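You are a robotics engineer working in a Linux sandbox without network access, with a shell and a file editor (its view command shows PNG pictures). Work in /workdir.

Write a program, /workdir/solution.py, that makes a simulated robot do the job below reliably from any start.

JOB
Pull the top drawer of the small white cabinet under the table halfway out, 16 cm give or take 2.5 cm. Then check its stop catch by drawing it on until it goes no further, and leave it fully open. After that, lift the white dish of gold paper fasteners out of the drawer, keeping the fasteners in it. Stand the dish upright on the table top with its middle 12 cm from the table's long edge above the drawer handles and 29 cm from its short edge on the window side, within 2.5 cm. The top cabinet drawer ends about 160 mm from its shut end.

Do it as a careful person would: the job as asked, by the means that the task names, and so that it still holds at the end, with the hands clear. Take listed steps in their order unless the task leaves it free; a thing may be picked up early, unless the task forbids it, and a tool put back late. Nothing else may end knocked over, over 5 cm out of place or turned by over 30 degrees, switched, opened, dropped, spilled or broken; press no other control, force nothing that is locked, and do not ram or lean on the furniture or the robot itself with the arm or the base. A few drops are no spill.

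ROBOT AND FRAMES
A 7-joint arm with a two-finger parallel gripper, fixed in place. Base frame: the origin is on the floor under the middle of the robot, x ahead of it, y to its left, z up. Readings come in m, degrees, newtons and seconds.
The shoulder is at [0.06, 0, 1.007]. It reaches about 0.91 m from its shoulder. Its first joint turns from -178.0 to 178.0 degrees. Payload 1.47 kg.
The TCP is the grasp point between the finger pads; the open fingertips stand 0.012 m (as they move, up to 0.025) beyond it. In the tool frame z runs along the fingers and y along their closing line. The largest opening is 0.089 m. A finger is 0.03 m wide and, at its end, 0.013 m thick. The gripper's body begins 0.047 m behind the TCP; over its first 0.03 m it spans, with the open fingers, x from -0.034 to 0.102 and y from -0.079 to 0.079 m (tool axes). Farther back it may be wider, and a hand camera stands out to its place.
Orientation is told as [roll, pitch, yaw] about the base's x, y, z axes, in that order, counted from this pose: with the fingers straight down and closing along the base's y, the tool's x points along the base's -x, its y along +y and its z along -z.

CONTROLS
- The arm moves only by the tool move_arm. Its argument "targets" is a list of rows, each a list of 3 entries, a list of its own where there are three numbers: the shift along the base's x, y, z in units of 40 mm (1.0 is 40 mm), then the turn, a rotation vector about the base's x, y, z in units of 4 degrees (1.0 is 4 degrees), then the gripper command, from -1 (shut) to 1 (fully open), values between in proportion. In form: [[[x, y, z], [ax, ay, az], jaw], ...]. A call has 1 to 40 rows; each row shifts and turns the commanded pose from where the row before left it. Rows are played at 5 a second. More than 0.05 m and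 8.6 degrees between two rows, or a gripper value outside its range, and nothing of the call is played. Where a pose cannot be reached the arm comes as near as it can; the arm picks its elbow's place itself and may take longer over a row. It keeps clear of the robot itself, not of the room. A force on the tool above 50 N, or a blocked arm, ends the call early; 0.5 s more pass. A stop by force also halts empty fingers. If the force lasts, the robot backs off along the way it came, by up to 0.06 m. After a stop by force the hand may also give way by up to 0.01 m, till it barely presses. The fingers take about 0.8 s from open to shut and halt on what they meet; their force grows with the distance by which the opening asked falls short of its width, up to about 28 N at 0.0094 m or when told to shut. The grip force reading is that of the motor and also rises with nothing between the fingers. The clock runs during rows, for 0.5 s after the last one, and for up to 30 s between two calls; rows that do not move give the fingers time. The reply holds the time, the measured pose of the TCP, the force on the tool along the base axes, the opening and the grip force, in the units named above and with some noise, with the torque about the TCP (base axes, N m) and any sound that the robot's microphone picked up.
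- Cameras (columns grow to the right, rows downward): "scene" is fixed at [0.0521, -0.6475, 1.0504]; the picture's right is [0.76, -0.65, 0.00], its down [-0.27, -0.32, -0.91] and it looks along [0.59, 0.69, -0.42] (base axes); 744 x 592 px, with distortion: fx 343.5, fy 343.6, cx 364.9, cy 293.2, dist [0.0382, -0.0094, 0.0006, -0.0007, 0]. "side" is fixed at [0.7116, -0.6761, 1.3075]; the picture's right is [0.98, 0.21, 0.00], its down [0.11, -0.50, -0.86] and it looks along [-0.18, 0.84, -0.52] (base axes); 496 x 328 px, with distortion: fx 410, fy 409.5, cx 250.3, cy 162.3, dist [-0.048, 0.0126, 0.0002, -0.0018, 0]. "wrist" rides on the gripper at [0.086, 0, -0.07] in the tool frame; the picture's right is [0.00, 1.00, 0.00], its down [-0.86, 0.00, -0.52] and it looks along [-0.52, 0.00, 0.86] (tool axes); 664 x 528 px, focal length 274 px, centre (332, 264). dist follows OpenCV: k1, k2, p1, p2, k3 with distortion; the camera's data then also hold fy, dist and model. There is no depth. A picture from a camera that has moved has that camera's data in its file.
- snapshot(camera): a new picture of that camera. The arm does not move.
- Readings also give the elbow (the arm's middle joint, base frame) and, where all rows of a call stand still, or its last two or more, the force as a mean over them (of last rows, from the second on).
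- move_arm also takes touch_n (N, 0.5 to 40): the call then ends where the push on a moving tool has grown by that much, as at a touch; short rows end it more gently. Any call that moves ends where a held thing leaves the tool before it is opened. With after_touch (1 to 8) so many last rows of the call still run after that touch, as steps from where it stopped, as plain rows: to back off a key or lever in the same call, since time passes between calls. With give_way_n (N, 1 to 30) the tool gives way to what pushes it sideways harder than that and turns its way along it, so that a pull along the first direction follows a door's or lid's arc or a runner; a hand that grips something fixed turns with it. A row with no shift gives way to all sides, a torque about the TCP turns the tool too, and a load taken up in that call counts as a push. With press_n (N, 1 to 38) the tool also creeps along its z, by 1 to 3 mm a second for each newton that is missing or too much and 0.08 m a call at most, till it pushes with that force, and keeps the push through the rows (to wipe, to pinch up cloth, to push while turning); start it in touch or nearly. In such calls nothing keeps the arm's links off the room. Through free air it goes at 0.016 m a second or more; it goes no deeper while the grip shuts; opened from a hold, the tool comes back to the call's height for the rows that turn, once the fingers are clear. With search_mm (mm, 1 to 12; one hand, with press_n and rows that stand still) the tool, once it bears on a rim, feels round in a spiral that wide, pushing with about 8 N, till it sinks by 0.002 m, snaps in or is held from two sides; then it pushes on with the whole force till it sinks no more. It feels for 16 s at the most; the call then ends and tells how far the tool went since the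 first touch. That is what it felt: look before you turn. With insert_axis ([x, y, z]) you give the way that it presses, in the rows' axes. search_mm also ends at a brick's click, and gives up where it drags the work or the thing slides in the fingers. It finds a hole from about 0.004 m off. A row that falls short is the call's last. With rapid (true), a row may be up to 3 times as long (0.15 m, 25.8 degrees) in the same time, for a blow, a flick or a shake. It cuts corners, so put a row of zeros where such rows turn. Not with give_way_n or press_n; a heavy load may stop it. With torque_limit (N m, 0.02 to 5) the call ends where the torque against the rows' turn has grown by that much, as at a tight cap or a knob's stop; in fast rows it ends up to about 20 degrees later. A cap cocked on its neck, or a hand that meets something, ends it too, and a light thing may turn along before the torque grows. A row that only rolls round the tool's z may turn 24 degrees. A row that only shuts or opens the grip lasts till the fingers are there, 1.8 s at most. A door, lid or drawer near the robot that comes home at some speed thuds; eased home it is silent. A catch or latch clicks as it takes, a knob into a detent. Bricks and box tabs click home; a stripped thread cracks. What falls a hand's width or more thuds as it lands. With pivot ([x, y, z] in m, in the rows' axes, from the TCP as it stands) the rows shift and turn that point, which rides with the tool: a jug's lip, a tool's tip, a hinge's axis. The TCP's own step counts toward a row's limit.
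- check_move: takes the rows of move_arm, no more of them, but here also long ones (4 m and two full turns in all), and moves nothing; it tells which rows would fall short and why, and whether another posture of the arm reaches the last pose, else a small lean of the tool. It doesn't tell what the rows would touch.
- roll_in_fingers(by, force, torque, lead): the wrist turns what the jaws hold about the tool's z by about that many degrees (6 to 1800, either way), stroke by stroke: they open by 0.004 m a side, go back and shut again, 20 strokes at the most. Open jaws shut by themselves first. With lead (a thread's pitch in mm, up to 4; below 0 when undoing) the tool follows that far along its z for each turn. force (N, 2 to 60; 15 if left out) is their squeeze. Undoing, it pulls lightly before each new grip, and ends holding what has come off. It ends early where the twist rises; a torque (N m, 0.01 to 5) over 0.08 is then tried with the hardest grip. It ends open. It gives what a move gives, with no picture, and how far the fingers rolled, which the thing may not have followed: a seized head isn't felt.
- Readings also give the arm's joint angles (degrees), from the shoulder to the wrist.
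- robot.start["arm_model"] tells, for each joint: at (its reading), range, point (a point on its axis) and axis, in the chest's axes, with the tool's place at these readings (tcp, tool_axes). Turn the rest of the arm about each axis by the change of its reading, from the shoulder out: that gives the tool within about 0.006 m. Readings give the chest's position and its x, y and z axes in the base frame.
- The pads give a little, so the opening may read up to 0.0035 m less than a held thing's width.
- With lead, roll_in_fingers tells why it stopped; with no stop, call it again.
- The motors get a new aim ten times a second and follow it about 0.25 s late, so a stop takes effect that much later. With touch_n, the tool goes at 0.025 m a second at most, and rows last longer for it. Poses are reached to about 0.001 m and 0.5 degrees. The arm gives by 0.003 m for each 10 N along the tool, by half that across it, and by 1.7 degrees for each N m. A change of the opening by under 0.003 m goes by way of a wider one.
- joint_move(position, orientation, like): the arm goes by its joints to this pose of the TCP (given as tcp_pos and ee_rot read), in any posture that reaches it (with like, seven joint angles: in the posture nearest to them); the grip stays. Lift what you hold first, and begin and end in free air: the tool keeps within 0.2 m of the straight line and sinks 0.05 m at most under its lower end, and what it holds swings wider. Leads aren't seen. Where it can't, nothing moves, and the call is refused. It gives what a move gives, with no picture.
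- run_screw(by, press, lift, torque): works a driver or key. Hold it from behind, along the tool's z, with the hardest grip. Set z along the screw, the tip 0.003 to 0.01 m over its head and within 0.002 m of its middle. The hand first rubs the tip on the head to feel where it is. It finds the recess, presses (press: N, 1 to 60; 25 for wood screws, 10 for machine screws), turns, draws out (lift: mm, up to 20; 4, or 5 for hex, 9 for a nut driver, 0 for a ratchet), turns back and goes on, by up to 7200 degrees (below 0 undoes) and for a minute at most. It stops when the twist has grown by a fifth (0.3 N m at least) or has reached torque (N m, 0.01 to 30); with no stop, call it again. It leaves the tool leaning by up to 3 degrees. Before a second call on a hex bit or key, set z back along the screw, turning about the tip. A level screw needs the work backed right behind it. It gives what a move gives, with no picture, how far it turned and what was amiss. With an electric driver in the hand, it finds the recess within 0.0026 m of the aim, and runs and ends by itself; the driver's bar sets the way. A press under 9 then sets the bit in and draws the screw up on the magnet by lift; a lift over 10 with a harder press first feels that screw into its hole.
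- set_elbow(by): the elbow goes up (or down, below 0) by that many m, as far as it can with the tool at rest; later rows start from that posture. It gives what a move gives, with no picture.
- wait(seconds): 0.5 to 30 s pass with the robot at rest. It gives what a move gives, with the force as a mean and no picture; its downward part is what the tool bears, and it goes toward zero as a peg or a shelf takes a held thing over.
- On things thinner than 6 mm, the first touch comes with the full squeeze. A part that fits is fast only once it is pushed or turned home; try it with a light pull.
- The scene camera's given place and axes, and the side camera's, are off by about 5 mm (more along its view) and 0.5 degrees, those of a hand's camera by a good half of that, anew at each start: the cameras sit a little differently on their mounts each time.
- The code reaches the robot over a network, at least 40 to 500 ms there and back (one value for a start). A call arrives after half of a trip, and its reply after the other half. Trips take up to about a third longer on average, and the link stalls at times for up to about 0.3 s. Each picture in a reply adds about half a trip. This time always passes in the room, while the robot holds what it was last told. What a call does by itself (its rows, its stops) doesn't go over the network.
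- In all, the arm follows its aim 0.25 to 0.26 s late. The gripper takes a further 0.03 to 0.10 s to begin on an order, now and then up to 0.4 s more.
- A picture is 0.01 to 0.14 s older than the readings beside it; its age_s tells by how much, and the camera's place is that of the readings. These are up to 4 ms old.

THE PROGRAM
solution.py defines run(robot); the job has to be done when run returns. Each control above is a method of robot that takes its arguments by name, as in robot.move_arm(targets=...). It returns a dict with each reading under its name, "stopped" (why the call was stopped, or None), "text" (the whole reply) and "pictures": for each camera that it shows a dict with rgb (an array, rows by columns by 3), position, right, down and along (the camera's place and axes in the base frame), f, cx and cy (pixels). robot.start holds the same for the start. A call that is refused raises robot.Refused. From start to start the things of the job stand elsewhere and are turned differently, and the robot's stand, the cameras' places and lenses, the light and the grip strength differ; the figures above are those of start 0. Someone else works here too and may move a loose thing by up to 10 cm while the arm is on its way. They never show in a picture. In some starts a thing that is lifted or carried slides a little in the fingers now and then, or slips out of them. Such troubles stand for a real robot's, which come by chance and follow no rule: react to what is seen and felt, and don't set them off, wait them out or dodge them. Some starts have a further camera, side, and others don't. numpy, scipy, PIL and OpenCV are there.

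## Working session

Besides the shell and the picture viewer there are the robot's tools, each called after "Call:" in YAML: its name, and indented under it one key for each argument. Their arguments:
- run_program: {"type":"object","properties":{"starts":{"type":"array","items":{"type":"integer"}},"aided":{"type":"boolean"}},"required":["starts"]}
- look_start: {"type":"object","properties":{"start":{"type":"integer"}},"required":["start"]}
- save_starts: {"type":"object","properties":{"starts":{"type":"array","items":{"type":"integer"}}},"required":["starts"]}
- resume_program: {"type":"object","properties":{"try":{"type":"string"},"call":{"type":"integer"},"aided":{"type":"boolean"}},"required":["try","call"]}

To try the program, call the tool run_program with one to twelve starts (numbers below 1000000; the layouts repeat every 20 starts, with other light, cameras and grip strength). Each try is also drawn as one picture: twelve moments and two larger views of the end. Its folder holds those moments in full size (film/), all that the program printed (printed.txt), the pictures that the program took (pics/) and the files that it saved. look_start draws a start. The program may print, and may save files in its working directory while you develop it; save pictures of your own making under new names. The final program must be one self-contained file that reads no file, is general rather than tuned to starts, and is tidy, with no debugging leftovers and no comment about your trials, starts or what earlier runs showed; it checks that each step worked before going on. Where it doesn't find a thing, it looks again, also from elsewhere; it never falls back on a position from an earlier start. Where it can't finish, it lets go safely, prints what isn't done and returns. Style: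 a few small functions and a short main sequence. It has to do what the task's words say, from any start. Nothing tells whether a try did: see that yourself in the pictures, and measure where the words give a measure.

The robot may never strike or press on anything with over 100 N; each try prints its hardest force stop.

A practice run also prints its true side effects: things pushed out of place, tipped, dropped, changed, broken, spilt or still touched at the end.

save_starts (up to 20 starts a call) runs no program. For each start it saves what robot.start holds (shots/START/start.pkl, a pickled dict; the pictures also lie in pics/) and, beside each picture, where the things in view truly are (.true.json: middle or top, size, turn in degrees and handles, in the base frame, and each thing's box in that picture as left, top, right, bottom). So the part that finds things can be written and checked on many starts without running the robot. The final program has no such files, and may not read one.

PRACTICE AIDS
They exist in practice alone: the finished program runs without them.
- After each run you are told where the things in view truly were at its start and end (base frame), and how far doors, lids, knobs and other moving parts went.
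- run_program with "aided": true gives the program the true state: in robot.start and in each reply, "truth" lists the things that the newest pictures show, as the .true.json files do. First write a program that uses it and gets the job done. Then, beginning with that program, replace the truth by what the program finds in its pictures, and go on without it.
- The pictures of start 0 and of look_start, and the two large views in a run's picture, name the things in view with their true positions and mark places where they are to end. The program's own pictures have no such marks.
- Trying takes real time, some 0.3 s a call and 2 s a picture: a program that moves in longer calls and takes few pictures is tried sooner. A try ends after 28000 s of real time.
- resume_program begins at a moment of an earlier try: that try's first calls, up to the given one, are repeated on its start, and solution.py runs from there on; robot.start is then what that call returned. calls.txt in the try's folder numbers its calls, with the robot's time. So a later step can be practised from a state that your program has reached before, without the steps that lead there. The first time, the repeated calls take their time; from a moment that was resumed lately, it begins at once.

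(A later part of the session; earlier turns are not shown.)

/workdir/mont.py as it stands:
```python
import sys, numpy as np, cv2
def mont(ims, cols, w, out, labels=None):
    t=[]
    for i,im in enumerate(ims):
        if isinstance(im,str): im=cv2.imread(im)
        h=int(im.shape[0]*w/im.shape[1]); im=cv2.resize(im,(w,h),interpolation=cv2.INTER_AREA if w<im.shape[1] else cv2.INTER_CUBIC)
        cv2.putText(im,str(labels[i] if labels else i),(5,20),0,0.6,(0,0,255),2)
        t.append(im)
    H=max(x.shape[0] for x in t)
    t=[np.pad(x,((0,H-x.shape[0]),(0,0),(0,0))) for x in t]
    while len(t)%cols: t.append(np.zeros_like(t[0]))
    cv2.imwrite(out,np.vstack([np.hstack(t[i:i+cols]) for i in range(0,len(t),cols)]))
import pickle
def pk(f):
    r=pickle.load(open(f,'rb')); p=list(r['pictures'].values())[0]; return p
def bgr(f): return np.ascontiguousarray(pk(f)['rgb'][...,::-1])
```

```bash
cd /workdir && cat main.py
```

```text
"""Pull the cabinet's top drawer halfway out, then to its stop, and stand the dish in it on the table.

Once the table is found, all work is done in the table's frame: the origin is on the floor under
the front corner on the window side, U runs along the front edge towards the window and V runs
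into the table. All looking is done with the wrist camera.
"""
import itertools
from collections import namedtuple

import cv2
import numpy as np
from scipy import ndimage
from scipy.spatial.transform import Rotation

U, V, UP = np.eye(3)

# The job.
HALFWAY, HALFWAY_SLACK = 0.16, 0.015
GOAL, GOAL_SLACK = np.array([-0.29, 0.12, 0.0]), 0.018

# Sizes of the furniture and the dish (m, degrees).
TABLE_Z, TABLE_UNDERSIDE, CABINET_TOP = 0.76, 0.725, 0.62
FRONT_HALF, FRONT_TOP, FRONT_THICK, DRAWER_PITCH = 0.117, 0.598, 0.017, 0.096
HANDLE_Z, HANDLE_OUT, HANDLE_FEET, HANDLE_BAR = 0.552, 0.04, 0.056, 0.012
TRAY_HALF, TRAY_FLOOR, TRAY_TOP, DRAWER_TRAVEL = 0.099, 0.515, 0.58, 0.315
DISH_R, DISH_H, DISH_WALL, DISH_FLARE = 0.055, 0.037, 0.007, 22
TABLE = np.array([[(-2, 0, TABLE_UNDERSIDE), (0, 1, TABLE_Z)]])

# The robot.
SHOULDER = np.array([0.06, 0.0, 1.007])
FINGERS_DOWN = np.diag([-1.0, 1.0, -1.0])
WIDE, NARROW = 0.089, 0.034
CAMERA_TILT, LINK_R = 31, 0.045
STAND = np.array([[(-0.135, -0.127, 0.68), (0.165, 0.22, 0.74)], [(-0.07, -0.07, 0), (0.07, 0.07, 0.68)],
                  [(0.005, -0.055, 0.74), (0.115, 0.055, 1.0)], [(-0.13, 0.145, 0.74), (-0.07, 0.205, 2)]])
HIGH, CARRY_Z = 0.98, TABLE_Z + 0.035

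# A grip on the dish's rim: where round it, how far the hand leans outwards, and the camera's side.
Grip = namedtuple("Grip", "azimuth lean side")


DEBUG = []


class Stuck(Exception):
    """The job cannot go on."""


# ---------------------------------------------------------------- geometry

def heading(degrees):
    return np.array([np.cos(np.radians(degrees)), np.sin(np.radians(degrees)), 0.0])


def bearing(vector):
    return float(np.degrees(np.arctan2(vector[1], vector[0])))


def turn(axis, degrees):
    return Rotation.from_rotvec(axis * degrees, degrees=True).as_matrix()


def turn_between(start, end):
    return Rotation.from_matrix(end @ start.T).as_rotvec(degrees=True)


def hand(towards, tilt, camera):
    """Tool axes: fingers `tilt` degrees from straight down `towards`, camera on the given side."""
    z = np.sin(np.radians(tilt)) * towards - np.cos(np.radians(tilt)) * UP
    x = camera - (camera @ z) * z
    x = x / np.linalg.norm(x)
    return np.column_stack([x, np.cross(z, x), z])


def grid(origin, across, xs, along, ys):
    return origin + xs[None, :, None] * across + ys[:, None, None] * along


def sweep(path, parts=np.linspace(0.1, 1, 10)[:, None]):
    """Closely spaced places and tool axes along the straight legs between poses."""
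    places, rots = [path[0][0][None]], [path[0][1][None]]
    for (start, rot), (end, last) in zip(path, path[1:]):
        places.append(start + parts * (end - start))
        rots.append(Rotation.from_rotvec(parts * turn_between(rot, last), degrees=True).as_matrix() @ rot)
    return np.concatenate(places), np.concatenate(rots)


def gaps(points, boxes):
    """For each set of points, its least distance from any of the boxes (low corner, high corner)."""
    beyond = np.maximum(boxes[:, 0] - points[..., None, :], points[..., None, :] - boxes[:, 1]).clip(0)
    return np.sqrt((beyond * beyond).sum(axis=-1).min(axis=(-1, -2)))


def hand_outline():
    """Points on the outside of the narrowly opened hand and its camera, in tool axes."""
    half = NARROW / 2
    slices = [(-0.016, 0.016, half + 0.007, 0.025), (-0.016, 0.016, half + 0.014, 0.014),
              (-0.016, 0.016, half + 0.018, -0.018), (-0.015, 0.015, half + 0.033, -0.035),
              (-0.008, 0.008, 0.078, -0.046), (-0.008, 0.008, 0.089, -0.07), (-0.03, 0.034, 0.053, -0.048),
              (0.07, 0.11, 0.016, -0.068), (0.07, 0.11, 0.016, -0.1), (-0.062, 0, 0.02, -0.085)]
    points = [(x, y, z) for x0, x1, side, z in slices for x in (x0, x1) for y in np.linspace(-side, side, 5)]
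    points += [0.056 * heading(angle) - back * UP for angle in range(0, 360, 30)
               for back in np.arange(0.12, 0.25, 0.025)]
    return np.array(points)


class Links:
    """The arm's kinematics in the base frame, for many postures at once."""

    def __init__(self, start):
        self.model = {key: np.array(value) for key, value in start["arm_model"].items()}
        self.chest = np.array(start["chest position"])

    def place(self, postures):
        """The TCP, the tool axes, and a point on each joint's axis with that axis."""
        model = self.model
        rot, shift, points, axes = np.eye(3)[None], self.chest, [], []
        for angles, point, axis in zip((postures - model["at"]).T, model["point"], model["axis"]):
            shift = shift + rot @ point
            rot = rot @ turn(axis, angles[:, None])
            points.append(np.broadcast_to(shift, (len(postures), 3)))
            axes.append(rot @ axis)
            shift = shift - rot @ point
        return shift + rot @ model["tcp"], rot @ model["tool_axes"].T, np.stack(points, 1), np.stack(axes, 1)

    def follow(self, postures, pos, rot, steps):
        """Move the joints as little as may be towards the poses, as the robot does. Also gives what is missing."""
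        for _ in range(steps):
            tcp, tool, points, axes = self.place(postures)
            missing = np.hstack([pos - tcp, 0.3 * Rotation.from_matrix(rot @ tool.transpose(0, 2, 1)).as_rotvec()])
            effect = np.concatenate([np.cross(axes, tcp[:, None] - points), 0.3 * axes], axis=2)
            weights = np.linalg.solve(effect.transpose(0, 2, 1) @ effect + 1e-4 * np.eye(6), missing[..., None])
            change = np.degrees(effect @ weights)[..., 0]
            postures = postures + change / np.maximum(np.abs(change).max(axis=1, keepdims=True) / 20, 1)
        return postures, np.linalg.norm(missing, axis=1)

    def postures(self, pos, rot):
        """Ways to reach each pose with the elbow up, by the elbow's lean and the wrist's bend."""
        seeds = np.array([(-lean, 25, lean, 115, twist, bend, 0) for lean in (-60, -30, 0, 30, 60)
                          for twist, bend in ((0, 50), (0, -40), (120, 60), (-120, 60))], float)
        postures = np.concatenate([seeds + bearing(place - SHOULDER) * np.eye(7)[0] for place in pos])
        postures, _ = self.follow(postures, pos.repeat(len(seeds), axis=0), rot.repeat(len(seeds), axis=0), 25)
        return ((postures + 180) % 360 - 180).reshape(len(pos), len(seeds), 7)

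    def spine(self, postures):
        """Points along the middle of the upper arm, the elbow, the forearm and the wrist."""
        _, _, points, axes = self.place(postures)
        spans = {2: (-0.1, -0.05), 3: (-0.05, 0.05), 4: np.arange(-0.32, 0.01, 0.04), 5: (-0.03, 0.03)}
        return np.stack([points[:, k] + d * axes[:, k] for k, span in spans.items() for d in span], axis=1)


# ---------------------------------------------------------------- the arm

class Arm:
    """The robot's controls, with poses and pictures in a frame of one's choice."""

    def __init__(self, robot):
        self.robot, self.reading, self.jaw = robot, robot.start, 1.0
        self.links = Links(robot.start)
        self.set_frame(np.zeros(3), np.eye(3))

    def set_frame(self, origin, axes):
        self.origin, self.axes = origin, axes
        self.shoulder = (SHOULDER - origin) @ axes
        self.aim = self.pos, self.rot

    @property
    def pos(self):
        return (self.reading["tcp_pos"] - self.origin) @ self.axes

    @property
    def rot(self):
        turned = Rotation.from_euler("xyz", self.reading["ee_rot"], degrees=True).as_matrix()
        return self.axes.T @ turned @ FINGERS_DOWN

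    def holds(self, thickness):
        return abs(self.reading["gripper_width"] - thickness) < 0.005 and self.reading["grasp_force"] > 5

    def look(self):
        pic = dict(self.robot.snapshot(camera="wrist")["pictures"]["wrist"])
        pic["position"] = pic["position"] - self.origin
        for key in ("position", "right", "down", "along"):
            pic[key] = pic[key] @ self.axes
        return pic

    def row(self, shift, spin):
        return [(self.axes @ shift / 0.04).tolist(), (self.axes @ spin / 4).tolist(), self.jaw]

    def can_reach(self, path):
        rows = [self.row(b[0] - a[0], turn_between(a[1], b[1])) for a, b in zip(path, path[1:])]
        return "every row is in reach" in self.robot.check_move(targets=rows)["text"]

    def move(self, pos, rot=None, speed=0.13, **limits):
        """Go in a straight line, easing in and out. Tells whether the move was cut short."""
        rot = self.aim[1] if rot is None else rot
        shift, spin = pos - self.aim[0], turn_between(self.aim[1], rot)
        count = max(2, np.linalg.norm(shift) / speed * 5, np.linalg.norm(spin) / 5)
        done = np.linspace(0, 1, int(np.ceil(count)) + 1)
        if "touch_n" not in limits:
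            done = np.append(done * done * (3 - 2 * done), 1)
        rows = [self.row(shift * part, spin * part) for part in np.diff(done)]
        for first in range(0, len(rows), 40):
            self.reading = self.robot.move_arm(targets=rows[first:first + 40], **limits)
            if self.reading["stopped"]:
                break
        stopped = bool(self.reading["stopped"])
        self.aim = (self.pos, self.rot) if stopped or "give_way_n" in limits else (pos, rot)
        return stopped

    def travel(self, poses, speed=0.13):
        """Go through free air, where nothing should stop the arm."""
        for pos, rot in poses:
            if self.move(pos, rot, speed) or np.linalg.norm(self.pos - pos) > 0.015:
                raise Stuck(f"the arm did not get through ({self.reading['stopped'] or 'out of reach'})")

    def swing(self, pos, rot, like=None):
        """Go by the joints, high above the table, into this posture or an elbow-up one. Tells whether it went."""
        target = self.origin + self.axes @ pos
        angles = Rotation.from_matrix(self.axes @ rot @ FINGERS_DOWN).as_euler("xyz", degrees=True)
        like = like or [bearing(target - SHOULDER), 0, 0, 110, 0, 50, 0]
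        try:
            self.reading = self.robot.joint_move(position=target.tolist(), orientation=angles.tolist(), like=like)
        except self.robot.Refused:
            return False
        self.aim = self.pos, self.rot
        return np.linalg.norm(self.pos - pos) < 0.015

    def hand_room(self, path, boxes):
        """The least distance along a path between the hand and the boxes or the robot's stand."""
        places, rots = sweep(path)
        points = places[:, None] + hand_outline() @ rots.transpose(0, 2, 1)
        return min(gaps(points, boxes).min(), gaps(self.origin + points @ self.axes.T, STAND).min() - 0.01)

    def ease(self, paths, boxes):
        """Start postures for each path, and how well the arm gets along it from each (below 0: not at all)."""
        places, rots = (np.array(part) for part in zip(*map(sweep, paths)))
        places, rots = self.origin + places @ self.axes.T, self.axes @ rots
        starts = self.links.postures(places[:, 0], rots[:, 0])
        postures, (low, high) = starts.reshape(-1, 7), self.links.model["range"].T
        ease, whirl = np.ones(len(postures)), 0
        for pos, rot in zip(places.swapaxes(0, 1), rots.swapaxes(0, 1)):
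            before = postures
            postures, missing = self.links.follow(before, *(x.repeat(starts.shape[1], 0) for x in (pos, rot)), 3)
            spine = self.links.spine(postures)
            room = np.minimum(gaps(spine, STAND), gaps((spine - self.origin) @ self.axes, boxes)) - LINK_R
            slack = np.minimum(postures - low, high - postures).min(axis=1)
            whirl = np.maximum(whirl, np.abs(postures - before).max(axis=1))
            ease = np.min([ease, (room - 0.005) / 0.03, (slack - 2) / 12, 2 - missing / 0.001], axis=0)
        return starts, (ease * (1 - whirl / 30).clip(0)).reshape(starts.shape[:2])

    def prepare(self, options, boxes):
        """Of (merit, path, plan) options, take up the start of the best one in a posture that suits all of it.

        Gives that option's plan, or None if the arm can follow none.
        """
        if not options:
            return None
        starts, ease = self.ease([path for _, path, _ in options], boxes)
        change = np.abs(starts - self.reading["joint angles"]).sum(axis=2)
        merit = np.array([option[0] for option in options])[:, None] + ease - change / 3000
        ranked = np.argwhere(ease > 0)[np.argsort(-merit[ease > 0])]
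        for option, posture in ranked[:12]:
            _, path, plan = options[option]
            DEBUG.append((round(float(ease[option, posture]), 2), round(float(merit[option, posture]), 2), starts[option, posture].round().astype(int).tolist(), len(ranked)))
            if self.swing(*path[0], starts[option, posture].tolist()) and self.can_reach(path):
                return plan
        return None

    def set_jaws(self, opening, **limits):
        self.jaw = min(2 * opening / WIDE - 1, 1)
        self.reading = self.robot.move_arm(targets=[self.row(np.zeros(3), np.zeros(3))] * 4, **limits)
        if limits or self.reading["stopped"]:
            self.aim = self.pos, self.rot


# ---------------------------------------------------------------- seeing

def lightness(pic, blur=0.7):
    """Log brightness of a wrist picture, without the part that the open hand covers."""
    image = np.log(cv2.GaussianBlur(pic["rgb"].mean(axis=2, dtype=np.float32), (0, 0), blur) + 8)
    image[305:, :237] = image[305:, 428:] = image[475:] = np.nan
    return image


def sample(pic, image, points):
    """The image's values at a grid of points in the room; NaN where they are out of view."""
    rays = points - pic["position"]
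    depth = np.maximum(rays @ pic["along"], 1e-3)
    col = pic["cx"] + pic["f"] * (rays @ pic["right"]) / depth
    row = pic["cy"] + pic["f"] * (rays @ pic["down"]) / depth
    return cv2.remap(image, col.astype(np.float32), row.astype(np.float32), cv2.INTER_LINEAR, borderValue=np.nan)


def mean_rise(views, axis):
    """How brightness rises along an axis, as a mean over the views that show each spot."""
    rise = np.clip(np.gradient(views, axis=axis), -0.5, 0.5)
    return np.nansum(rise, axis=0) / np.maximum(np.isfinite(rise).sum(axis=0), 1)


def fit_corner(pics, around, reach, step, yaws):
    """The bright right-hand corner at table height that faces the robot: (place, yaw of V), or None."""
    images = [lightness(pic, 250 * step) for pic in pics]
    xs, ys = np.arange(-reach - 0.8, reach + step, step), np.arange(-reach - step, reach + 0.4, step)
    long, short = int(0.8 / step), int(0.4 / step)
    best, found = 0.2, None
    for yaw in yaws:
        points = grid(around, heading(yaw - 90), xs, heading(yaw), ys)
        views = np.array([sample(pic, image, points) for pic, image in zip(pics, images)])
< truncated lines 310-386 >
...w[1], high[1], 0.001))
    yellow = sample(pic, np.log(rgb[..., :2].mean(axis=2) / rgb[..., 2]), points)
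    DEBUG.append(round(float(np.nanmax(yellow) - np.nanmedian(yellow)), 2))
    return np.nanmax(yellow) - np.nanmedian(yellow) > 0.22


# ---------------------------------------------------------------- finding the furniture

def find_table(arm):
    """Look round from high up, measure the table's corner from above it and work in its frame."""
    pics = []
    for sweep in ((0, -55, 55), (110, 28, -28, -110)):
        for azimuth in sweep:
            out = heading(azimuth)
            if arm.swing(SHOULDER + 0.42 * out + 0.24 * UP, hand(out, CAMERA_TILT, out)):
                pics.append(arm.look())
        rough = pics and fit_corner(pics, TABLE_Z * UP, 1.1, 0.012, np.arange(-180, 180, 2))
        if not rough:
            continue
        corner, yaw = rough
        u, v = heading(yaw - 90), heading(yaw)
        for back in (0.22, 0.3):
            if arm.swing(corner - back * u - 0.015 * v + 0.27 * UP, hand(v, CAMERA_TILT, v)):
                fine = fit_corner([arm.look()], corner, 0.05, 0.002, yaw + np.arange(-4, 4, 0.2))
                if fine:
                    arm.set_frame(fine[0] - TABLE_Z * UP, turn(UP, fine[1] - 90))
                    return
    raise Stuck("the table's corner was not found")


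def perch(along):
    """The pose in front of the table from which the drawer is seen from above."""
    return along * U - 0.14 * V + HIGH * UP, hand(V, 0, V)


def raised(pose):
    return np.append(pose[0][:2], HIGH), pose[1]


def rise(arm):
    """Go straight up, to where the arm can swing freely, and open the hand."""
    arm.move(*raised(arm.aim))
    if arm.pos[2] < HIGH - 0.09:
        raise Stuck("the arm did not get back above the table")
    arm.set_jaws(WIDE)


def look_from(arm, pose):
    """A picture from this high pose, or from one a little aside where the arm cannot take it up."""
    for aside in (0, 0.06 * V, -0.06 * U, 0.06 * U):
        if arm.swing(pose[0] + aside, pose[1]):
            return arm.look()
    raise Stuck("no place to look from is in reach")


def find_front(arm):
    """Look under the table's front edge, from one place after another, for the shut top drawer."""
    for along in GOAL[0] + np.array([0, 0.04, -0.25, -0.5]):
        options = []
        for tilt, side, back in itertools.product((30, 20), (-1, 1), (0.16, 0.13)):
            view = along * U - back * V + 0.75 * UP, hand(V, tilt, side * U)
            path = [raised(view), view, raised(view)]
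            if arm.hand_room(path, TABLE) > 0.01:
                options.append((tilt / 30 + 10 * back, path, view))
        view = arm.prepare(options, TABLE)
        if view:
            arm.travel([view])
            front = fit_front(arm.look(), along)
            rise(arm)
            if front is not None:
                return front
    raise Stuck("the cabinet's top drawer was not found")


# ---------------------------------------------------------------- the drawer

def drawer_grips(face, out):
    """Ways to hold the drawer: (merit, pose, thickness of what is held).

    The top edge of the face serves where the robot's stand keeps the hand from following the handle.
    """
    for tilt, side in itertools.product((55, 45, 35, 28, 20), (-1, 1)):
        rot = hand(V, tilt, side * U)
        yield -abs(tilt - 45) / 80, (face - HANDLE_OUT * V + HANDLE_Z * UP - 0.005 * rot[:, 2], rot), HANDLE_BAR
    if out > 0.1:
        for tilt, side in itertools.product((0, -10), (-1, 1)):
            rot = hand(V, tilt, side * U)
            yield -1, (face + FRONT_THICK / 2 * V + (FRONT_TOP - 0.005) * UP - 0.015 * rot[:, 2], rot), FRONT_THICK


def backed_off(pose, distance=0.045):
    return pose[0] - distance * pose[1][:, 2], pose[1]


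def way_from_drawer(grip):
    """Poses that back the hand off a grip on the drawer and raise it past the table's edge."""
    (along, depth, _), rot = grip
    return [backed_off(grip), (np.array([along, min(depth + 0.04, -0.14), 0.72]), rot), (perch(along)[0], rot)]


def plan_pull(arm, front, out, ends):
    """Get ready for a grip that the arm can take, draw from `out` to one of the `ends` and leave again.

    The first end is preferred. Gives the grip, the thickness of what is held and the end.
    """
    options = []
    for (merit, grip, thickness), to in itertools.product(drawer_grips(front - out * V, out), ends):
        end = grip[0] - (to + 0.005 - out) * V, grip[1]
        path = way_from_drawer(grip)[::-1] + [grip, end] + way_from_drawer(end)
        room = arm.hand_room(path, TABLE)
        if room > 0.002:
            options.append((merit + min(room, 0.025) / 0.03 - (to != ends[0]) * 0.8, path, (grip, thickness, to)))
    plan = arm.prepare(options, TABLE)
    if not plan:
        raise Stuck("no grip on the drawer is in reach")
    return plan


def draw_to_stop(arm, thickness):
    """Pull till a second, firmer pull gains nothing. Tells whether the stop was felt."""
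    for _ in range(4):
        start = arm.pos
        felt = arm.move(start - 0.19 * V, speed=0.025, touch_n=12, give_way_n=6)
        if not arm.holds(thickness):
            return False
        if felt and (start - arm.pos) @ V < 0.004:
            return True
    return False


def pull_drawer(arm, front, out, ends):
    """Take hold, draw the drawer on (to its stop, if the end is its full travel), let go and look.

    Gives how far the drawer is out, and whether it was left at its stop.
    """
    grip, thickness, to = plan_pull(arm, front, out, ends)
    arm.set_jaws(thickness + 0.022)
    arm.travel(way_from_drawer(grip)[1::-1])
    arm.move(*grip, speed=0.025, touch_n=4)
    arm.set_jaws(0, give_way_n=4)
    start, at_stop = arm.pos, False
    if arm.holds(thickness) and to == DRAWER_TRAVEL:
        at_stop = draw_to_stop(arm, thickness)
    elif arm.holds(thickness):
        arm.move(start - (to - out) * V, speed=0.04, give_way_n=6)
    drawn = out + (start - arm.pos) @ V
    arm.set_jaws(thickness + 0.018)
    way = way_from_drawer(arm.aim)
    arm.travel(way[:1], speed=0.06)
    arm.travel(way[1:])
    arm.set_jaws(WIDE)
    seen = fit_opening(look_from(arm, perch(front[0])), front)
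    return (drawn, at_stop) if abs(seen - drawn) < 0.015 else (seen, False)


def open_halfway(arm):
    """Gives the shut drawer's place and how far the drawer is out. A cramped arm does it in two pulls."""
    out = 0.0
    for _ in range(5):
        if out == 0:
            front = find_front(arm)
        out, _ = pull_drawer(arm, front, out, (HALFWAY, 0.115) if out < 0.1 else (HALFWAY,))
        if abs(out - HALFWAY) < HALFWAY_SLACK:
            return front, out
    raise Stuck("the drawer did not come to halfway")


def open_fully(arm, front, out):
    for _ in range(4):
        out, at_stop = pull_drawer(arm, front, out, (DRAWER_TRAVEL,))
        if at_stop:
            return out
    raise Stuck("the drawer's stop was not felt")


# ---------------------------------------------------------------- the dish

def furniture(front, out):
    """Boxes that fill the table top, the cabinet and all that lies beyond the open drawer's sides and face."""
    along, face = front[0], front[1] - out
    return np.array([TABLE[0], [(along - 0.14, front[1], 0), (along + 0.14, 1, CABINET_TOP)],
                     [(-2, face - 0.1, 0), (1, face + FRONT_THICK + 0.003, FRONT_TOP)],
                     [(along - 0.2, face, 0), (along - TRAY_HALF, 1, TRAY_TOP)],
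                     [(along + TRAY_HALF, face, 0), (along + 0.2, 1, TRAY_TOP)]])


def rim_pose(foot, grip):
    """The hand astride the wall of a dish that stands at `foot`."""
    out, upright = heading(grip.azimuth), 1 - grip.lean / DISH_FLARE
    radius, rise = DISH_R - DISH_WALL / 2 - 0.004 * upright, DISH_H + 0.002 + 0.005 * upright
    return foot + radius * out + rise * UP, hand(-out, grip.lean, grip.side * heading(grip.azimuth + 90))


def way_in(foot, grip):
    """Poses for taking the dish: high up, down past the table's edge, before the rim and on the rim."""
    near = backed_off(rim_pose(foot, grip))
    above = near[0] + 0.05 * UP
    if foot[2] < TABLE_Z:
        above[1] = min(above[1], -0.095)
    return [raised((above, near[1])), (above, near[1]), near, rim_pose(foot, grip)]


def way_up(foot, grip, front, out):
    """Poses that lift the dish, level, to carrying height. Out of the drawer it rises over the drawer's floor."""
    free, level = foot.copy(), grip._replace(lean=DISH_FLARE)
    if foot[2] < TABLE_Z:
        room = TRAY_HALF - DISH_R - 0.025
        free[0] = np.clip(foot[0], front[0] - room, front[0] + room)
        free[1] = np.clip(foot[1], front[1] - out + FRONT_THICK + DISH_R + 0.02, -0.11)
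    return [rim_pose((foot + free) / 2 + 0.025 * UP, level), rim_pose(np.append(free[:2], CARRY_Z), level)]


def way_across(start, grip, swivel):
    """Poses that bring the dish from `start` at carrying height to above the goal, turning it by `swivel`."""
    end = GOAL + CARRY_Z * UP
    return [rim_pose(start + part * (end - start), Grip(grip.azimuth + part * swivel, DISH_FLARE, grip.side))
            for part in (0.5, 1)]


def plan_carry(arm, foot, front, out):
    """Get ready for a roomy grip on the rim from which the dish can also be set down. Gives it and the way across."""
    boxes, options = furniture(front, out), []
    facing = bearing(arm.shoulder - GOAL)
    for grip in map(Grip._make, itertools.product(range(0, 360, 15), (DISH_FLARE, 16, 10, 3), (-1, 1))):
        path = way_in(foot, grip) + way_up(foot, grip, front, out)
        room = arm.hand_room(path, boxes)
        start = path[-1][0] - rim_pose(np.zeros(3), grip._replace(lean=DISH_FLARE))[0]
        for end in facing + np.array([-60, -30, 0, 30, 60]):
            swivel = (end - grip.azimuth + 180) % 360 - 180
            if room > 0.005 and heading(end) @ V < 0.1:
                across = way_across(start, grip, swivel)
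                down = across[-1][0] - (CARRY_Z - TABLE_Z) * UP, across[-1][1]
                merit = min(room, 0.02) / 0.015 + grip.lean / 30 - abs(swivel) / 400 - abs(end - facing) / 600
                options.append((merit, path + across + [down, backed_off(down), raised(backed_off(down))],
                                (grip, across)))
    options.sort(key=lambda option: -option[0])
    for first in range(0, len(options), 30):
        plan = arm.prepare(options[first:first + 30], boxes)
        if plan:
            return plan
    raise Stuck("no grip on the dish is in reach")


def find_dish(arm, front, out):
    """Look into the drawer and then at the table, from one place after another. Gives the dish's foot."""
    spare = TRAY_HALF - DISH_R + 0.01
    in_drawer = front - spare * U + (DISH_R - out) * V, front + spare * U, TRAY_FLOOR
    on_table = GOAL - 0.16 * (U + 0.7 * V), GOAL + 0.16 * (U + V), TABLE_Z
    for aside, back in ((0, 0), (0.08, 0.06), (-0.08, 0.12)):
        over_drawer = perch(front[0] + aside)[0] - back * V, hand(V, back * 100, V)
        over_table = GOAL + aside * U - (0.1 + back) * V + HIGH * UP, hand(V, CAMERA_TILT, V)
        for view, area in ((over_drawer, in_drawer), (over_table, on_table)):
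            foot = fit_dish(arm.look(), *area) if arm.swing(*view) else None
            if foot is not None:
                return foot
    raise Stuck("the dish was not found")


def take_dish(arm, foot, grip):
    """Close in, look again and grip the rim. Gives the dish's foot, or None with the hand drawn back."""
    approach = way_in(foot, grip)[1:3]
    arm.set_jaws(NARROW)
    arm.travel(approach)
    seen = fit_dish(arm.look(), foot - 0.015, foot + 0.015, foot[2])
    if seen is not None:
        near, rim = way_in(seen, grip)[2:]
        arm.travel([near])
        arm.move(*rim, speed=0.025, touch_n=3)
        if np.linalg.norm(arm.pos - rim[0]) < 0.006:
            arm.set_jaws(0)
            if arm.holds(DISH_WALL):
                return seen
            arm.set_jaws(NARROW)
    arm.travel(approach[::-1])
    return None


def carry_dish(arm, up, across):
    """Tells whether the dish is still in the hand. If it is not, the hand ends above the table's level."""
    for pose in up + across:
        arm.move(*pose, speed=0.1)
        if not arm.holds(DISH_WALL):
            if arm.pos[2] < CARRY_Z:
                arm.travel(up[-1:])
            return False
        if np.linalg.norm(arm.pos - pose[0]) > 0.015:
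            raise Stuck("the arm was held up with the dish in hand")
    return True


def set_down(arm, floor):
    """Lower the dish till it is felt to stand, let go and draw the hand back."""
    for _ in range(3):
        start = arm.pos
        arm.move(np.append(start[:2], floor + DISH_H - 0.008), speed=0.02, touch_n=2.5)
        if arm.pos[2] < floor + DISH_H + 0.008 or start[2] - arm.pos[2] < 0.002:
            break
    arm.set_jaws(0.028)
    arm.move(*backed_off(arm.aim), speed=0.05)


def move_dish(arm, front, out):
    """Carry the dish, again if it slips or is moved, till it is seen at the goal and the drawer still open."""
    for _ in range(7):
        drawer_view = look_from(arm, perch(front[0]))
        seen = fit_opening(drawer_view, front)
        if 0 < seen < out - 0.015:
            out = open_fully(arm, front, seen)
        foot = find_dish(arm, front, out)
        if np.linalg.norm(foot - GOAL - TABLE_Z * UP) < GOAL_SLACK:
            floor = front - 0.09 * U - (out - 0.03) * V, front + 0.09 * U - 0.02 * V, TRAY_FLOOR
            if shows_gold(drawer_view, *floor) or not shows_gold(arm.look(), foot - 0.04, foot + 0.04, TABLE_Z):
                raise Stuck("the dish is in place, but the fasteners are not all in it")
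            return
        grip, across = plan_carry(arm, foot, front, out)
        foot = take_dish(arm, foot, grip)
        if foot is not None and carry_dish(arm, way_up(foot, grip, front, out), across):
            set_down(arm, TABLE_Z)
        rise(arm)
    raise Stuck("the dish did not come to its place")


def let_go(arm):
    """Stand a held dish on the table, or back in the drawer if it is still below the table; else just open."""
    if not arm.holds(DISH_WALL):
        arm.set_jaws(max(NARROW, arm.reading["gripper_width"]))
        arm.move(*backed_off(arm.aim), touch_n=4)
    elif arm.pos[2] < CARRY_Z + DISH_H - 0.015:
        set_down(arm, TRAY_FLOOR)
    else:
        arm.move(arm.pos + max(GOAL[1] - arm.pos[1], 0) * V, touch_n=4)
        set_down(arm, TABLE_Z)


def run(robot):
    arm = Arm(robot)
    left = ["pulling the drawer halfway out", "drawing it to its stop", "standing the dish on the table"]
    try:
        find_table(arm)
        front, out = open_halfway(arm)
        left.pop(0)
        out = open_fully(arm, front, out)
        left.pop(0)
        move_dish(arm, front, out)
    except (Stuck, robot.Refused) as trouble:
        print(f"Not done: {', '.join(left)} ({trouble}).")
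        let_go(arm)
```

```bash
cd /workdir && ls && cat dev.py && cat mk.sh && cat summ.py && cat goldtest.py
```

```text
dev.py
goldtest.py
kin.py
lib.py
m1.png
main.py
main_v1.py
main_v2.py
main_v3.py
mk.sh
mont.py
pics
plantest.py
runs
shots
solution.py
start0
summ.py
t1.py
t2.py
t3.py
truth.py
v
vis.py


# ================= dev wrapper =================
_run = run
class _Spy:
    def __init__(s, robot):
        s.r, s.start, s.Refused, s.f, s.n = robot, robot.start, robot.Refused, open('log.txt', 'w'), 0
    def __getattr__(s, name):
        def call(**k):
            import sys
            fr = sys._getframe(1); who = []
            while fr and fr.f_code.co_name != 'run':
                who.append(fr.f_code.co_name); fr = fr.f_back
            s.n += 1; who = '<'.join(who[:3]); opt = {a: b for a, b in k.items() if a.endswith('_n')}
            try: r = getattr(s.r, name)(**k)
            except s.Refused as e:
                s.f.write(f'{s.n} {who} REFUSED {e}\n'); raise
            a = _ARM[0]; o = ''
            if 'tcp_pos' in r:
                o = f"t{r['time_s']} p{np.round((r['tcp_pos']-a.origin)@a.axes,4).tolist()} F{np.round(r['contact_force']@a.axes,1).tolist()} w{r['gripper_width']}/{r['grasp_force']} q{[round(x) for x in r['joint angles']]} {opt or ''} {(r['stopped'] or '')[:70]}"
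                o += ''.join(' | '+l for l in r['text'].split('\n') if 'sound' in l or 'heard' in l or 'short' in l)
            elif name == 'check_move': o = r['text'][:130]
            elif 'truth' in r:
                o = str([(np.round((t['centre']-a.origin)@a.axes,3).tolist(), t['tilt']) for t in r['truth'] if t['name'] in ('bead dish','paper fastener')])
            s.f.write(f'{s.n} {who} {o}\n'); s.f.flush()
            return r
        return call
_ARM = []
_init = Arm.__init__
def _new(self, robot): _init(self, robot); _ARM.append(self)
Arm.__init__ = _new
def run(robot):
    spy = _Spy(robot)
    for name in ('fit_corner', 'fit_front', 'fit_opening', 'fit_dish', 'pull_drawer', 'plan_carry', 'plan_pull', 'shows_gold'):
        def wrap(f, name=name):
            def g(*a, **k):
                r = f(*a, **k); spy.f.write(f'   {name} -> {r[0] if name == "plan_carry" else (round(np.degrees(np.arcsin(r[0][1][1,2]))),round(r[0][1][0,0]),r[1:]) if name == "plan_pull" else r} {DEBUG[-1:] if name in ("fit_dish","plan_carry","plan_pull","shows_gold") else ""}\n'); return r
            return g
        globals()[name] = wrap(globals()[name])
    _run(spy)
#!/bin/sh
cd /workdir; cat main.py dev.py > solution.py; python3 -c "import solution"
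import sys,glob,re
for d in sorted(glob.glob(f'runs/{sys.argv[1]}*')):
    L=open(d+'/log.txt').read().split('\n'); print('==',d, 'checks',sum('can_reach' in l for l in L))
    for l in L:
        if re.search(sys.argv[2],l): print(re.sub(r'np.float64|array|0000000+\d|9999999+\d|stopped in |<g| the force on the tool changed.*','',l)[:int(sys.argv[3]) if len(sys.argv)>3 else 170])
from truth import *
from mont import mont
import cv2,glob,os,sys,re
ims=[];labs=[]
for d in sorted(sum([glob.glob(f'runs/{p}*') for p in sys.argv[1:]],[])):
    if 'Not done' in open(d+'/printed.txt').read(): continue
    s=int(d.split('start')[1]); c,u,v=table_frame(s%20)
    p=loadpics(d[5:])[-1]
    im=ortho(p,c+[0,0,0.768],u,-v,(-0.29-0.06,-0.29+0.06),(-0.12-0.06,-0.12+0.06),0.001)
    f=im.astype(np.float32); y=np.log((f[...,2]+f[...,1])/2+8)-np.log(f[...,0]+8); y=cv2.GaussianBlur(y,(0,0),1)[20:100,20:100]; y-=np.median(y)
    ims.append(im); labs.append(f'{s} {y.max():.2f} {np.percentile(y,90):.2f}')
mont(ims,7,220,'m1.png',labs)
```

```bash
cd /workdir && sed -n 300,392p main.py
```

```text
def fit_corner(pics, around, reach, step, yaws):
    """The bright right-hand corner at table height that faces the robot: (place, yaw of V), or None."""
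    images = [lightness(pic, 250 * step) for pic in pics]
    xs, ys = np.arange(-reach - 0.8, reach + step, step), np.arange(-reach - step, reach + 0.4, step)
    long, short = int(0.8 / step), int(0.4 / step)
    best, found = 0.2, None
    for yaw in yaws:
        points = grid(around, heading(yaw - 90), xs, heading(yaw), ys)
        views = np.array([sample(pic, image, points) for pic, image in zip(pics, images)])
        front, side = np.cumsum(mean_rise(views, 1), axis=1), np.cumsum(-mean_rise(views, 2), axis=0)
        front = (front[:-short, long:] - front[:-short, :-long]) / long
        side = (side[short:, long:] - side[:-short, long:]) / short
        corners = points[:-short, long:]
        possible = (corners @ heading(yaw) > 0.25) & (np.linalg.norm(corners - SHOULDER, axis=2) < 1.15)
        score = np.sqrt(front.clip(0) * side.clip(0)) * possible
        peak = np.unravel_index(score.argmax(), score.shape)
        if score[peak] > best:
            best, found = score[peak], (corners[peak], yaw)
    return found


def thin_lines(view, axis):
    """How much each spot is darker, or lighter, than both its neighbours along an axis."""
    before, after = np.roll(view, 2, axis), np.roll(view, -2, axis)
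    dark, light = np.minimum(before, after) - view, view - np.maximum(before, after)
    return np.nan_to_num(np.maximum(dark, light)).clip(0, 0.1)


def fit_front(pic, along):
    """The spot on the floor under the top drawer's face, found by its seams and handle feet, or None."""
    step, image = 0.002, lightness(pic)
    xs, zs = along + np.arange(-0.39, 0.39, step), FRONT_TOP - step * np.arange(-5, 75)
    half, pitch, feet, drop = (round(size / step) for size in
                               (FRONT_HALF, DRAWER_PITCH, HANDLE_FEET, FRONT_TOP - HANDLE_Z))
    best, found = 0.032, None
    for depth in np.arange(-0.08, 0.14, step):
        view = sample(pic, image, grid(depth * V, U, xs, UP, zs))
        upright = ndimage.gaussian_filter1d(thin_lines(view, 1)[5:].mean(axis=0), 1)
        level = ndimage.gaussian_filter1d(thin_lines(view, 0), 1, axis=0)[5:]
        level = ndimage.uniform_filter1d(level, 2 * half, axis=1)
        rough = np.nan_to_num(np.abs(view - cv2.blur(view, (5, 5)))).clip(0, 0.1)
        foot = cv2.blur(rough, (9, 9))[5 + drop]
        parts = [np.roll(upright, half), np.roll(upright, -half), level[0], level[pitch],
                 np.roll(foot, feet), np.roll(foot, -feet)]
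        score = np.exp(np.log(np.array(parts) + 0.002).mean(axis=0))
        if score.max() > best:
            best, found = score.max(), xs[score.argmax()] * U + depth * V
    return found


def fit_opening(pic, front):
    """How far the drawer is out, by the white top edge of its face; 0 where that edge is not in view."""
    xs, outs = np.arange(-0.1, 0.1, 0.004), np.arange(0.06, 0.4, 0.001)
    view = sample(pic, lightness(pic), grid(front + FRONT_TOP * UP, U, xs, -V, outs))
    fall = np.nan_to_num(np.roll(view, 3, axis=0) - np.roll(view, -3, axis=0))[3:-3]
    edge = np.median(fall, axis=1) + np.percentile(fall, 20, axis=1)
    return outs[3 + edge.argmax()] if edge.max() > 0.6 else 0.0


def fit_dish(pic, low, high, floor):
    """The foot of a dish that stands at height `floor` with its middle between two corners, or None."""
    step, pad = 0.001, 0.06
    xs, ys = (np.arange(low[k] - pad, high[k] + pad, step) for k in (0, 1))
    points = grid((floor + DISH_H) * UP, U, xs, V, ys)
    image = np.log(cv2.GaussianBlur(pic["rgb"].mean(axis=2, dtype=np.float32), (0, 0), 0.7) + 8)
    view = ndimage.gaussian_filter(sample(pic, image, points), 1)
    rise_v, rise_u = np.nan_to_num(np.gradient(view))
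    strength = np.hypot(rise_u, rise_v) + (0.05 if floor < TABLE_Z else 0.004)
    rise_u, rise_v, edge = rise_u / strength, rise_v / strength, round(pad / step)
    votes = np.zeros((len(ys) - 2 * edge, len(xs) - 2 * edge))
    for angle in range(0, 360, 4):
        c, s, _ = heading(angle)
        row, col = edge + round(s * DISH_R / step), edge + round(c * DISH_R / step)
        spot = np.s_[row:row + votes.shape[0], col:col + votes.shape[1]]
        fall = -c * rise_u[spot] - s * rise_v[spot]
        votes += (fall.clip(0) if floor < TABLE_Z else fall) ** 4 / 90
    votes = ndimage.gaussian_filter(votes, 1)
    row, col = np.unravel_index(votes.argmax(), votes.shape)
    DEBUG.append(round(float(votes[row, col]), 3))
    return points[edge + row, edge + col] - DISH_H * UP if votes[row, col] > 0.16 else None


def shows_gold(pic, low, high, height):
    """Whether a small yellow thing lies at this height between two corners."""
    rgb = cv2.GaussianBlur(pic["rgb"].astype(np.float32), (0, 0), 1) + 25
    points = grid(height * UP, U, np.arange(low[0], high[0], 0.001), V, np.arange(low[1], high[1], 0.001))
    yellow = sample(pic, np.log(rgb[..., :2].mean(axis=2) / rgb[..., 2]), points)
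    DEBUG.append(round(float(np.nanmax(yellow) - np.nanmedian(yellow)), 2))
    return np.nanmax(yellow) - np.nanmedian(yellow) > 0.22


# ---------------------------------------------------------------- finding the furniture
```

```bash
cd /workdir && python3 summ.py 016 'shows_gold|pull_drawer ->|fit_dish' 150; python3 goldtest.py 016
```

```text
== runs/016_start20 checks 4
   pull_drawer -> ((0.1583909540080129), False) 
   pull_drawer -> ((0.31529674599587204), True) 
   fit_dish -> [-0.293      -0.20429675  0.515     ] [0.416]
   fit_dish -> [-0.292      -0.20829675  0.515     ] [0.451]
   fit_dish -> None [0.091]
   fit_dish -> [-0.288  0.12   0.76 ] [0.626]
   shows_gold -> False [0.04]
   shows_gold -> True [0.65]
== runs/016_start21 checks 4
   pull_drawer -> ((0.15832098423967383), False) 
   pull_drawer -> ((0.3148734718172367), True) 
   fit_dish -> [-0.29       -0.20087347  0.515     ] [0.487]
   fit_dish -> [-0.288      -0.19987347  0.515     ] [0.329]
   fit_dish -> None [0.094]
   fit_dish -> [-0.29   0.122  0.76 ] [0.515]
   shows_gold -> False [0.04]
   shows_gold -> True [0.61]
== runs/016_start23 checks 4
   pull_drawer -> ((0.15945185454421665), False) 
   pull_drawer -> ((0.31536720941686835), True) 
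   fit_dish -> [-0.293      -0.19036721  0.515     ] [0.273]
   fit_dish -> [-0.29       -0.19236721  0.515     ] [0.396]
   fit_dish -> None [0.072]
   fit_dish -> [-0.292  0.124  0.76 ] [0.582]
   shows_gold -> False [0.03]
   shows_gold -> True [0.5]
== runs/016_start25 checks 4
   pull_drawer -> ((0.15846262966390534), False) 
   pull_drawer -> ((0.31501607101860696), True) 
   fit_dish -> [-0.289       0.00598393  0.515     ] [0.271]
   fit_dish -> [-0.288       0.00298393  0.515     ] [0.5]
   fit_dish -> None [0.062]
   fit_dish -> [-0.292  0.124  0.76 ] [0.577]
   shows_gold -> False [0.03]
   shows_gold -> True [0.48]
== runs/016_start29 checks 4
   pull_drawer -> ((0.1594525791575665), False) 
   pull_drawer -> ((0.3145210962717763), True) 
   fit_dish -> [-0.293     -0.1135211  0.515    ] [0.262]
   fit_dish -> [-0.289     -0.1145211  0.515    ] [0.34]
   fit_dish -> None [0.064]
   fit_dish -> [-0.291  0.121  0.76 ] [0.565]
   shows_gold -> False [0.02]
   shows_gold -> True [0.46]
== runs/016_start30 checks 4
   pull_drawer -> ((0.15838805908644976), False) 
   pull_drawer -> ((0.31486845733821756), True) 
   fit_dish -> [-0.294      -0.09586846  0.515     ] [0.345]
   fit_dish -> [-0.29       -0.09586846  0.515     ] [0.479]
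   fit_dish -> None [0.073]
   fit_dish -> [-0.29  0.12  0.76] [0.611]
   shows_gold -> False [0.03]
   shows_gold -> True [0.52]
== runs/016_start32 checks 5
   pull_drawer -> ((0.1594993773365591), False) 
   pull_drawer -> ((0.315197730628594), True) 
   fit_dish -> [-0.292      -0.08219773  0.515     ] [0.438]
   fit_dish -> [-0.289      -0.08519773  0.515     ] [0.498]
   fit_dish -> [-0.286      -0.11119773  0.515     ] [0.401]
   fit_dish -> [-0.286      -0.11319773  0.515     ] [0.479]
   fit_dish -> None [0.077]
   fit_dish -> [-0.288  0.122  0.76 ] [0.612]
   shows_gold -> False [0.06]
   shows_gold -> True [0.5]
== runs/016_start33 checks 4
   pull_drawer -> ((0.15952182431255574), False) 
   pull_drawer -> ((0.31515483184856485), True) 
   fit_dish -> [-0.287      -0.07715483  0.515     ] [0.35]
   fit_dish -> [-0.285      -0.07615483  0.515     ] [0.485]
   fit_dish -> None [0.075]
   fit_dish -> [-0.293  0.12   0.76 ] [0.571]
   shows_gold -> False [0.04]
   shows_gold -> True [0.46]
== runs/016_start35 checks 4
   pull_drawer -> ((0.1588), False) 
   pull_drawer -> ((0.3156), True) 
   fit_dish -> [-0.288  -0.1056  0.515 ] [0.345]
   fit_dish -> [-0.288  -0.1046  0.515 ] [0.449]
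   fit_dish -> None [0.069]
   fit_dish -> [-0.29  0.12  0.76] [0.567]
   shows_gold -> False [0.02]
   shows_gold -> True [0.48]
== runs/016_start37 checks 4
   pull_drawer -> ((0.16008507400523322), False) 
   pull_drawer -> ((0.3147962674343191), True) 
   fit_dish -> [-0.292      -0.18879627  0.515     ] [0.369]
   fit_dish -> [-0.288      -0.18879627  0.515     ] [0.434]
   fit_dish -> None [0.083]
   fit_dish -> [-0.293  0.121  0.76 ] [0.367]
   shows_gold -> False [0.04]
   shows_gold -> True [0.6]
== runs/016_start38 checks 4
   pull_drawer -> ((0.158109076273312), False) 
   pull_drawer -> ((0.3152989137310815), True) 
   fit_dish -> [-0.29       -0.21029891  0.515     ] [0.43]
   fit_dish -> [-0.287      -0.21229891  0.515     ] [0.468]
   fit_dish -> None [0.072]
   fit_dish -> [-0.287  0.12   0.76 ] [0.556]
   shows_gold -> False [0.02]
   shows_gold -> True [0.63]
== runs/016_start39 checks 4
   pull_drawer -> ((0.15867428864997027), False) 
   pull_drawer -> ((0.31508584938554035), True) 
   fit_dish -> [-0.287      -0.05008585  0.515     ] [0.468]
   fit_dish -> [-0.287      -0.06008585  0.515     ] [0.344]
   fit_dish -> None [0.079]
   fit_dish -> [-0.286  0.128  0.76 ] [0.584]
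   shows_gold -> False [0.03]
   shows_gold -> True [0.55]
```

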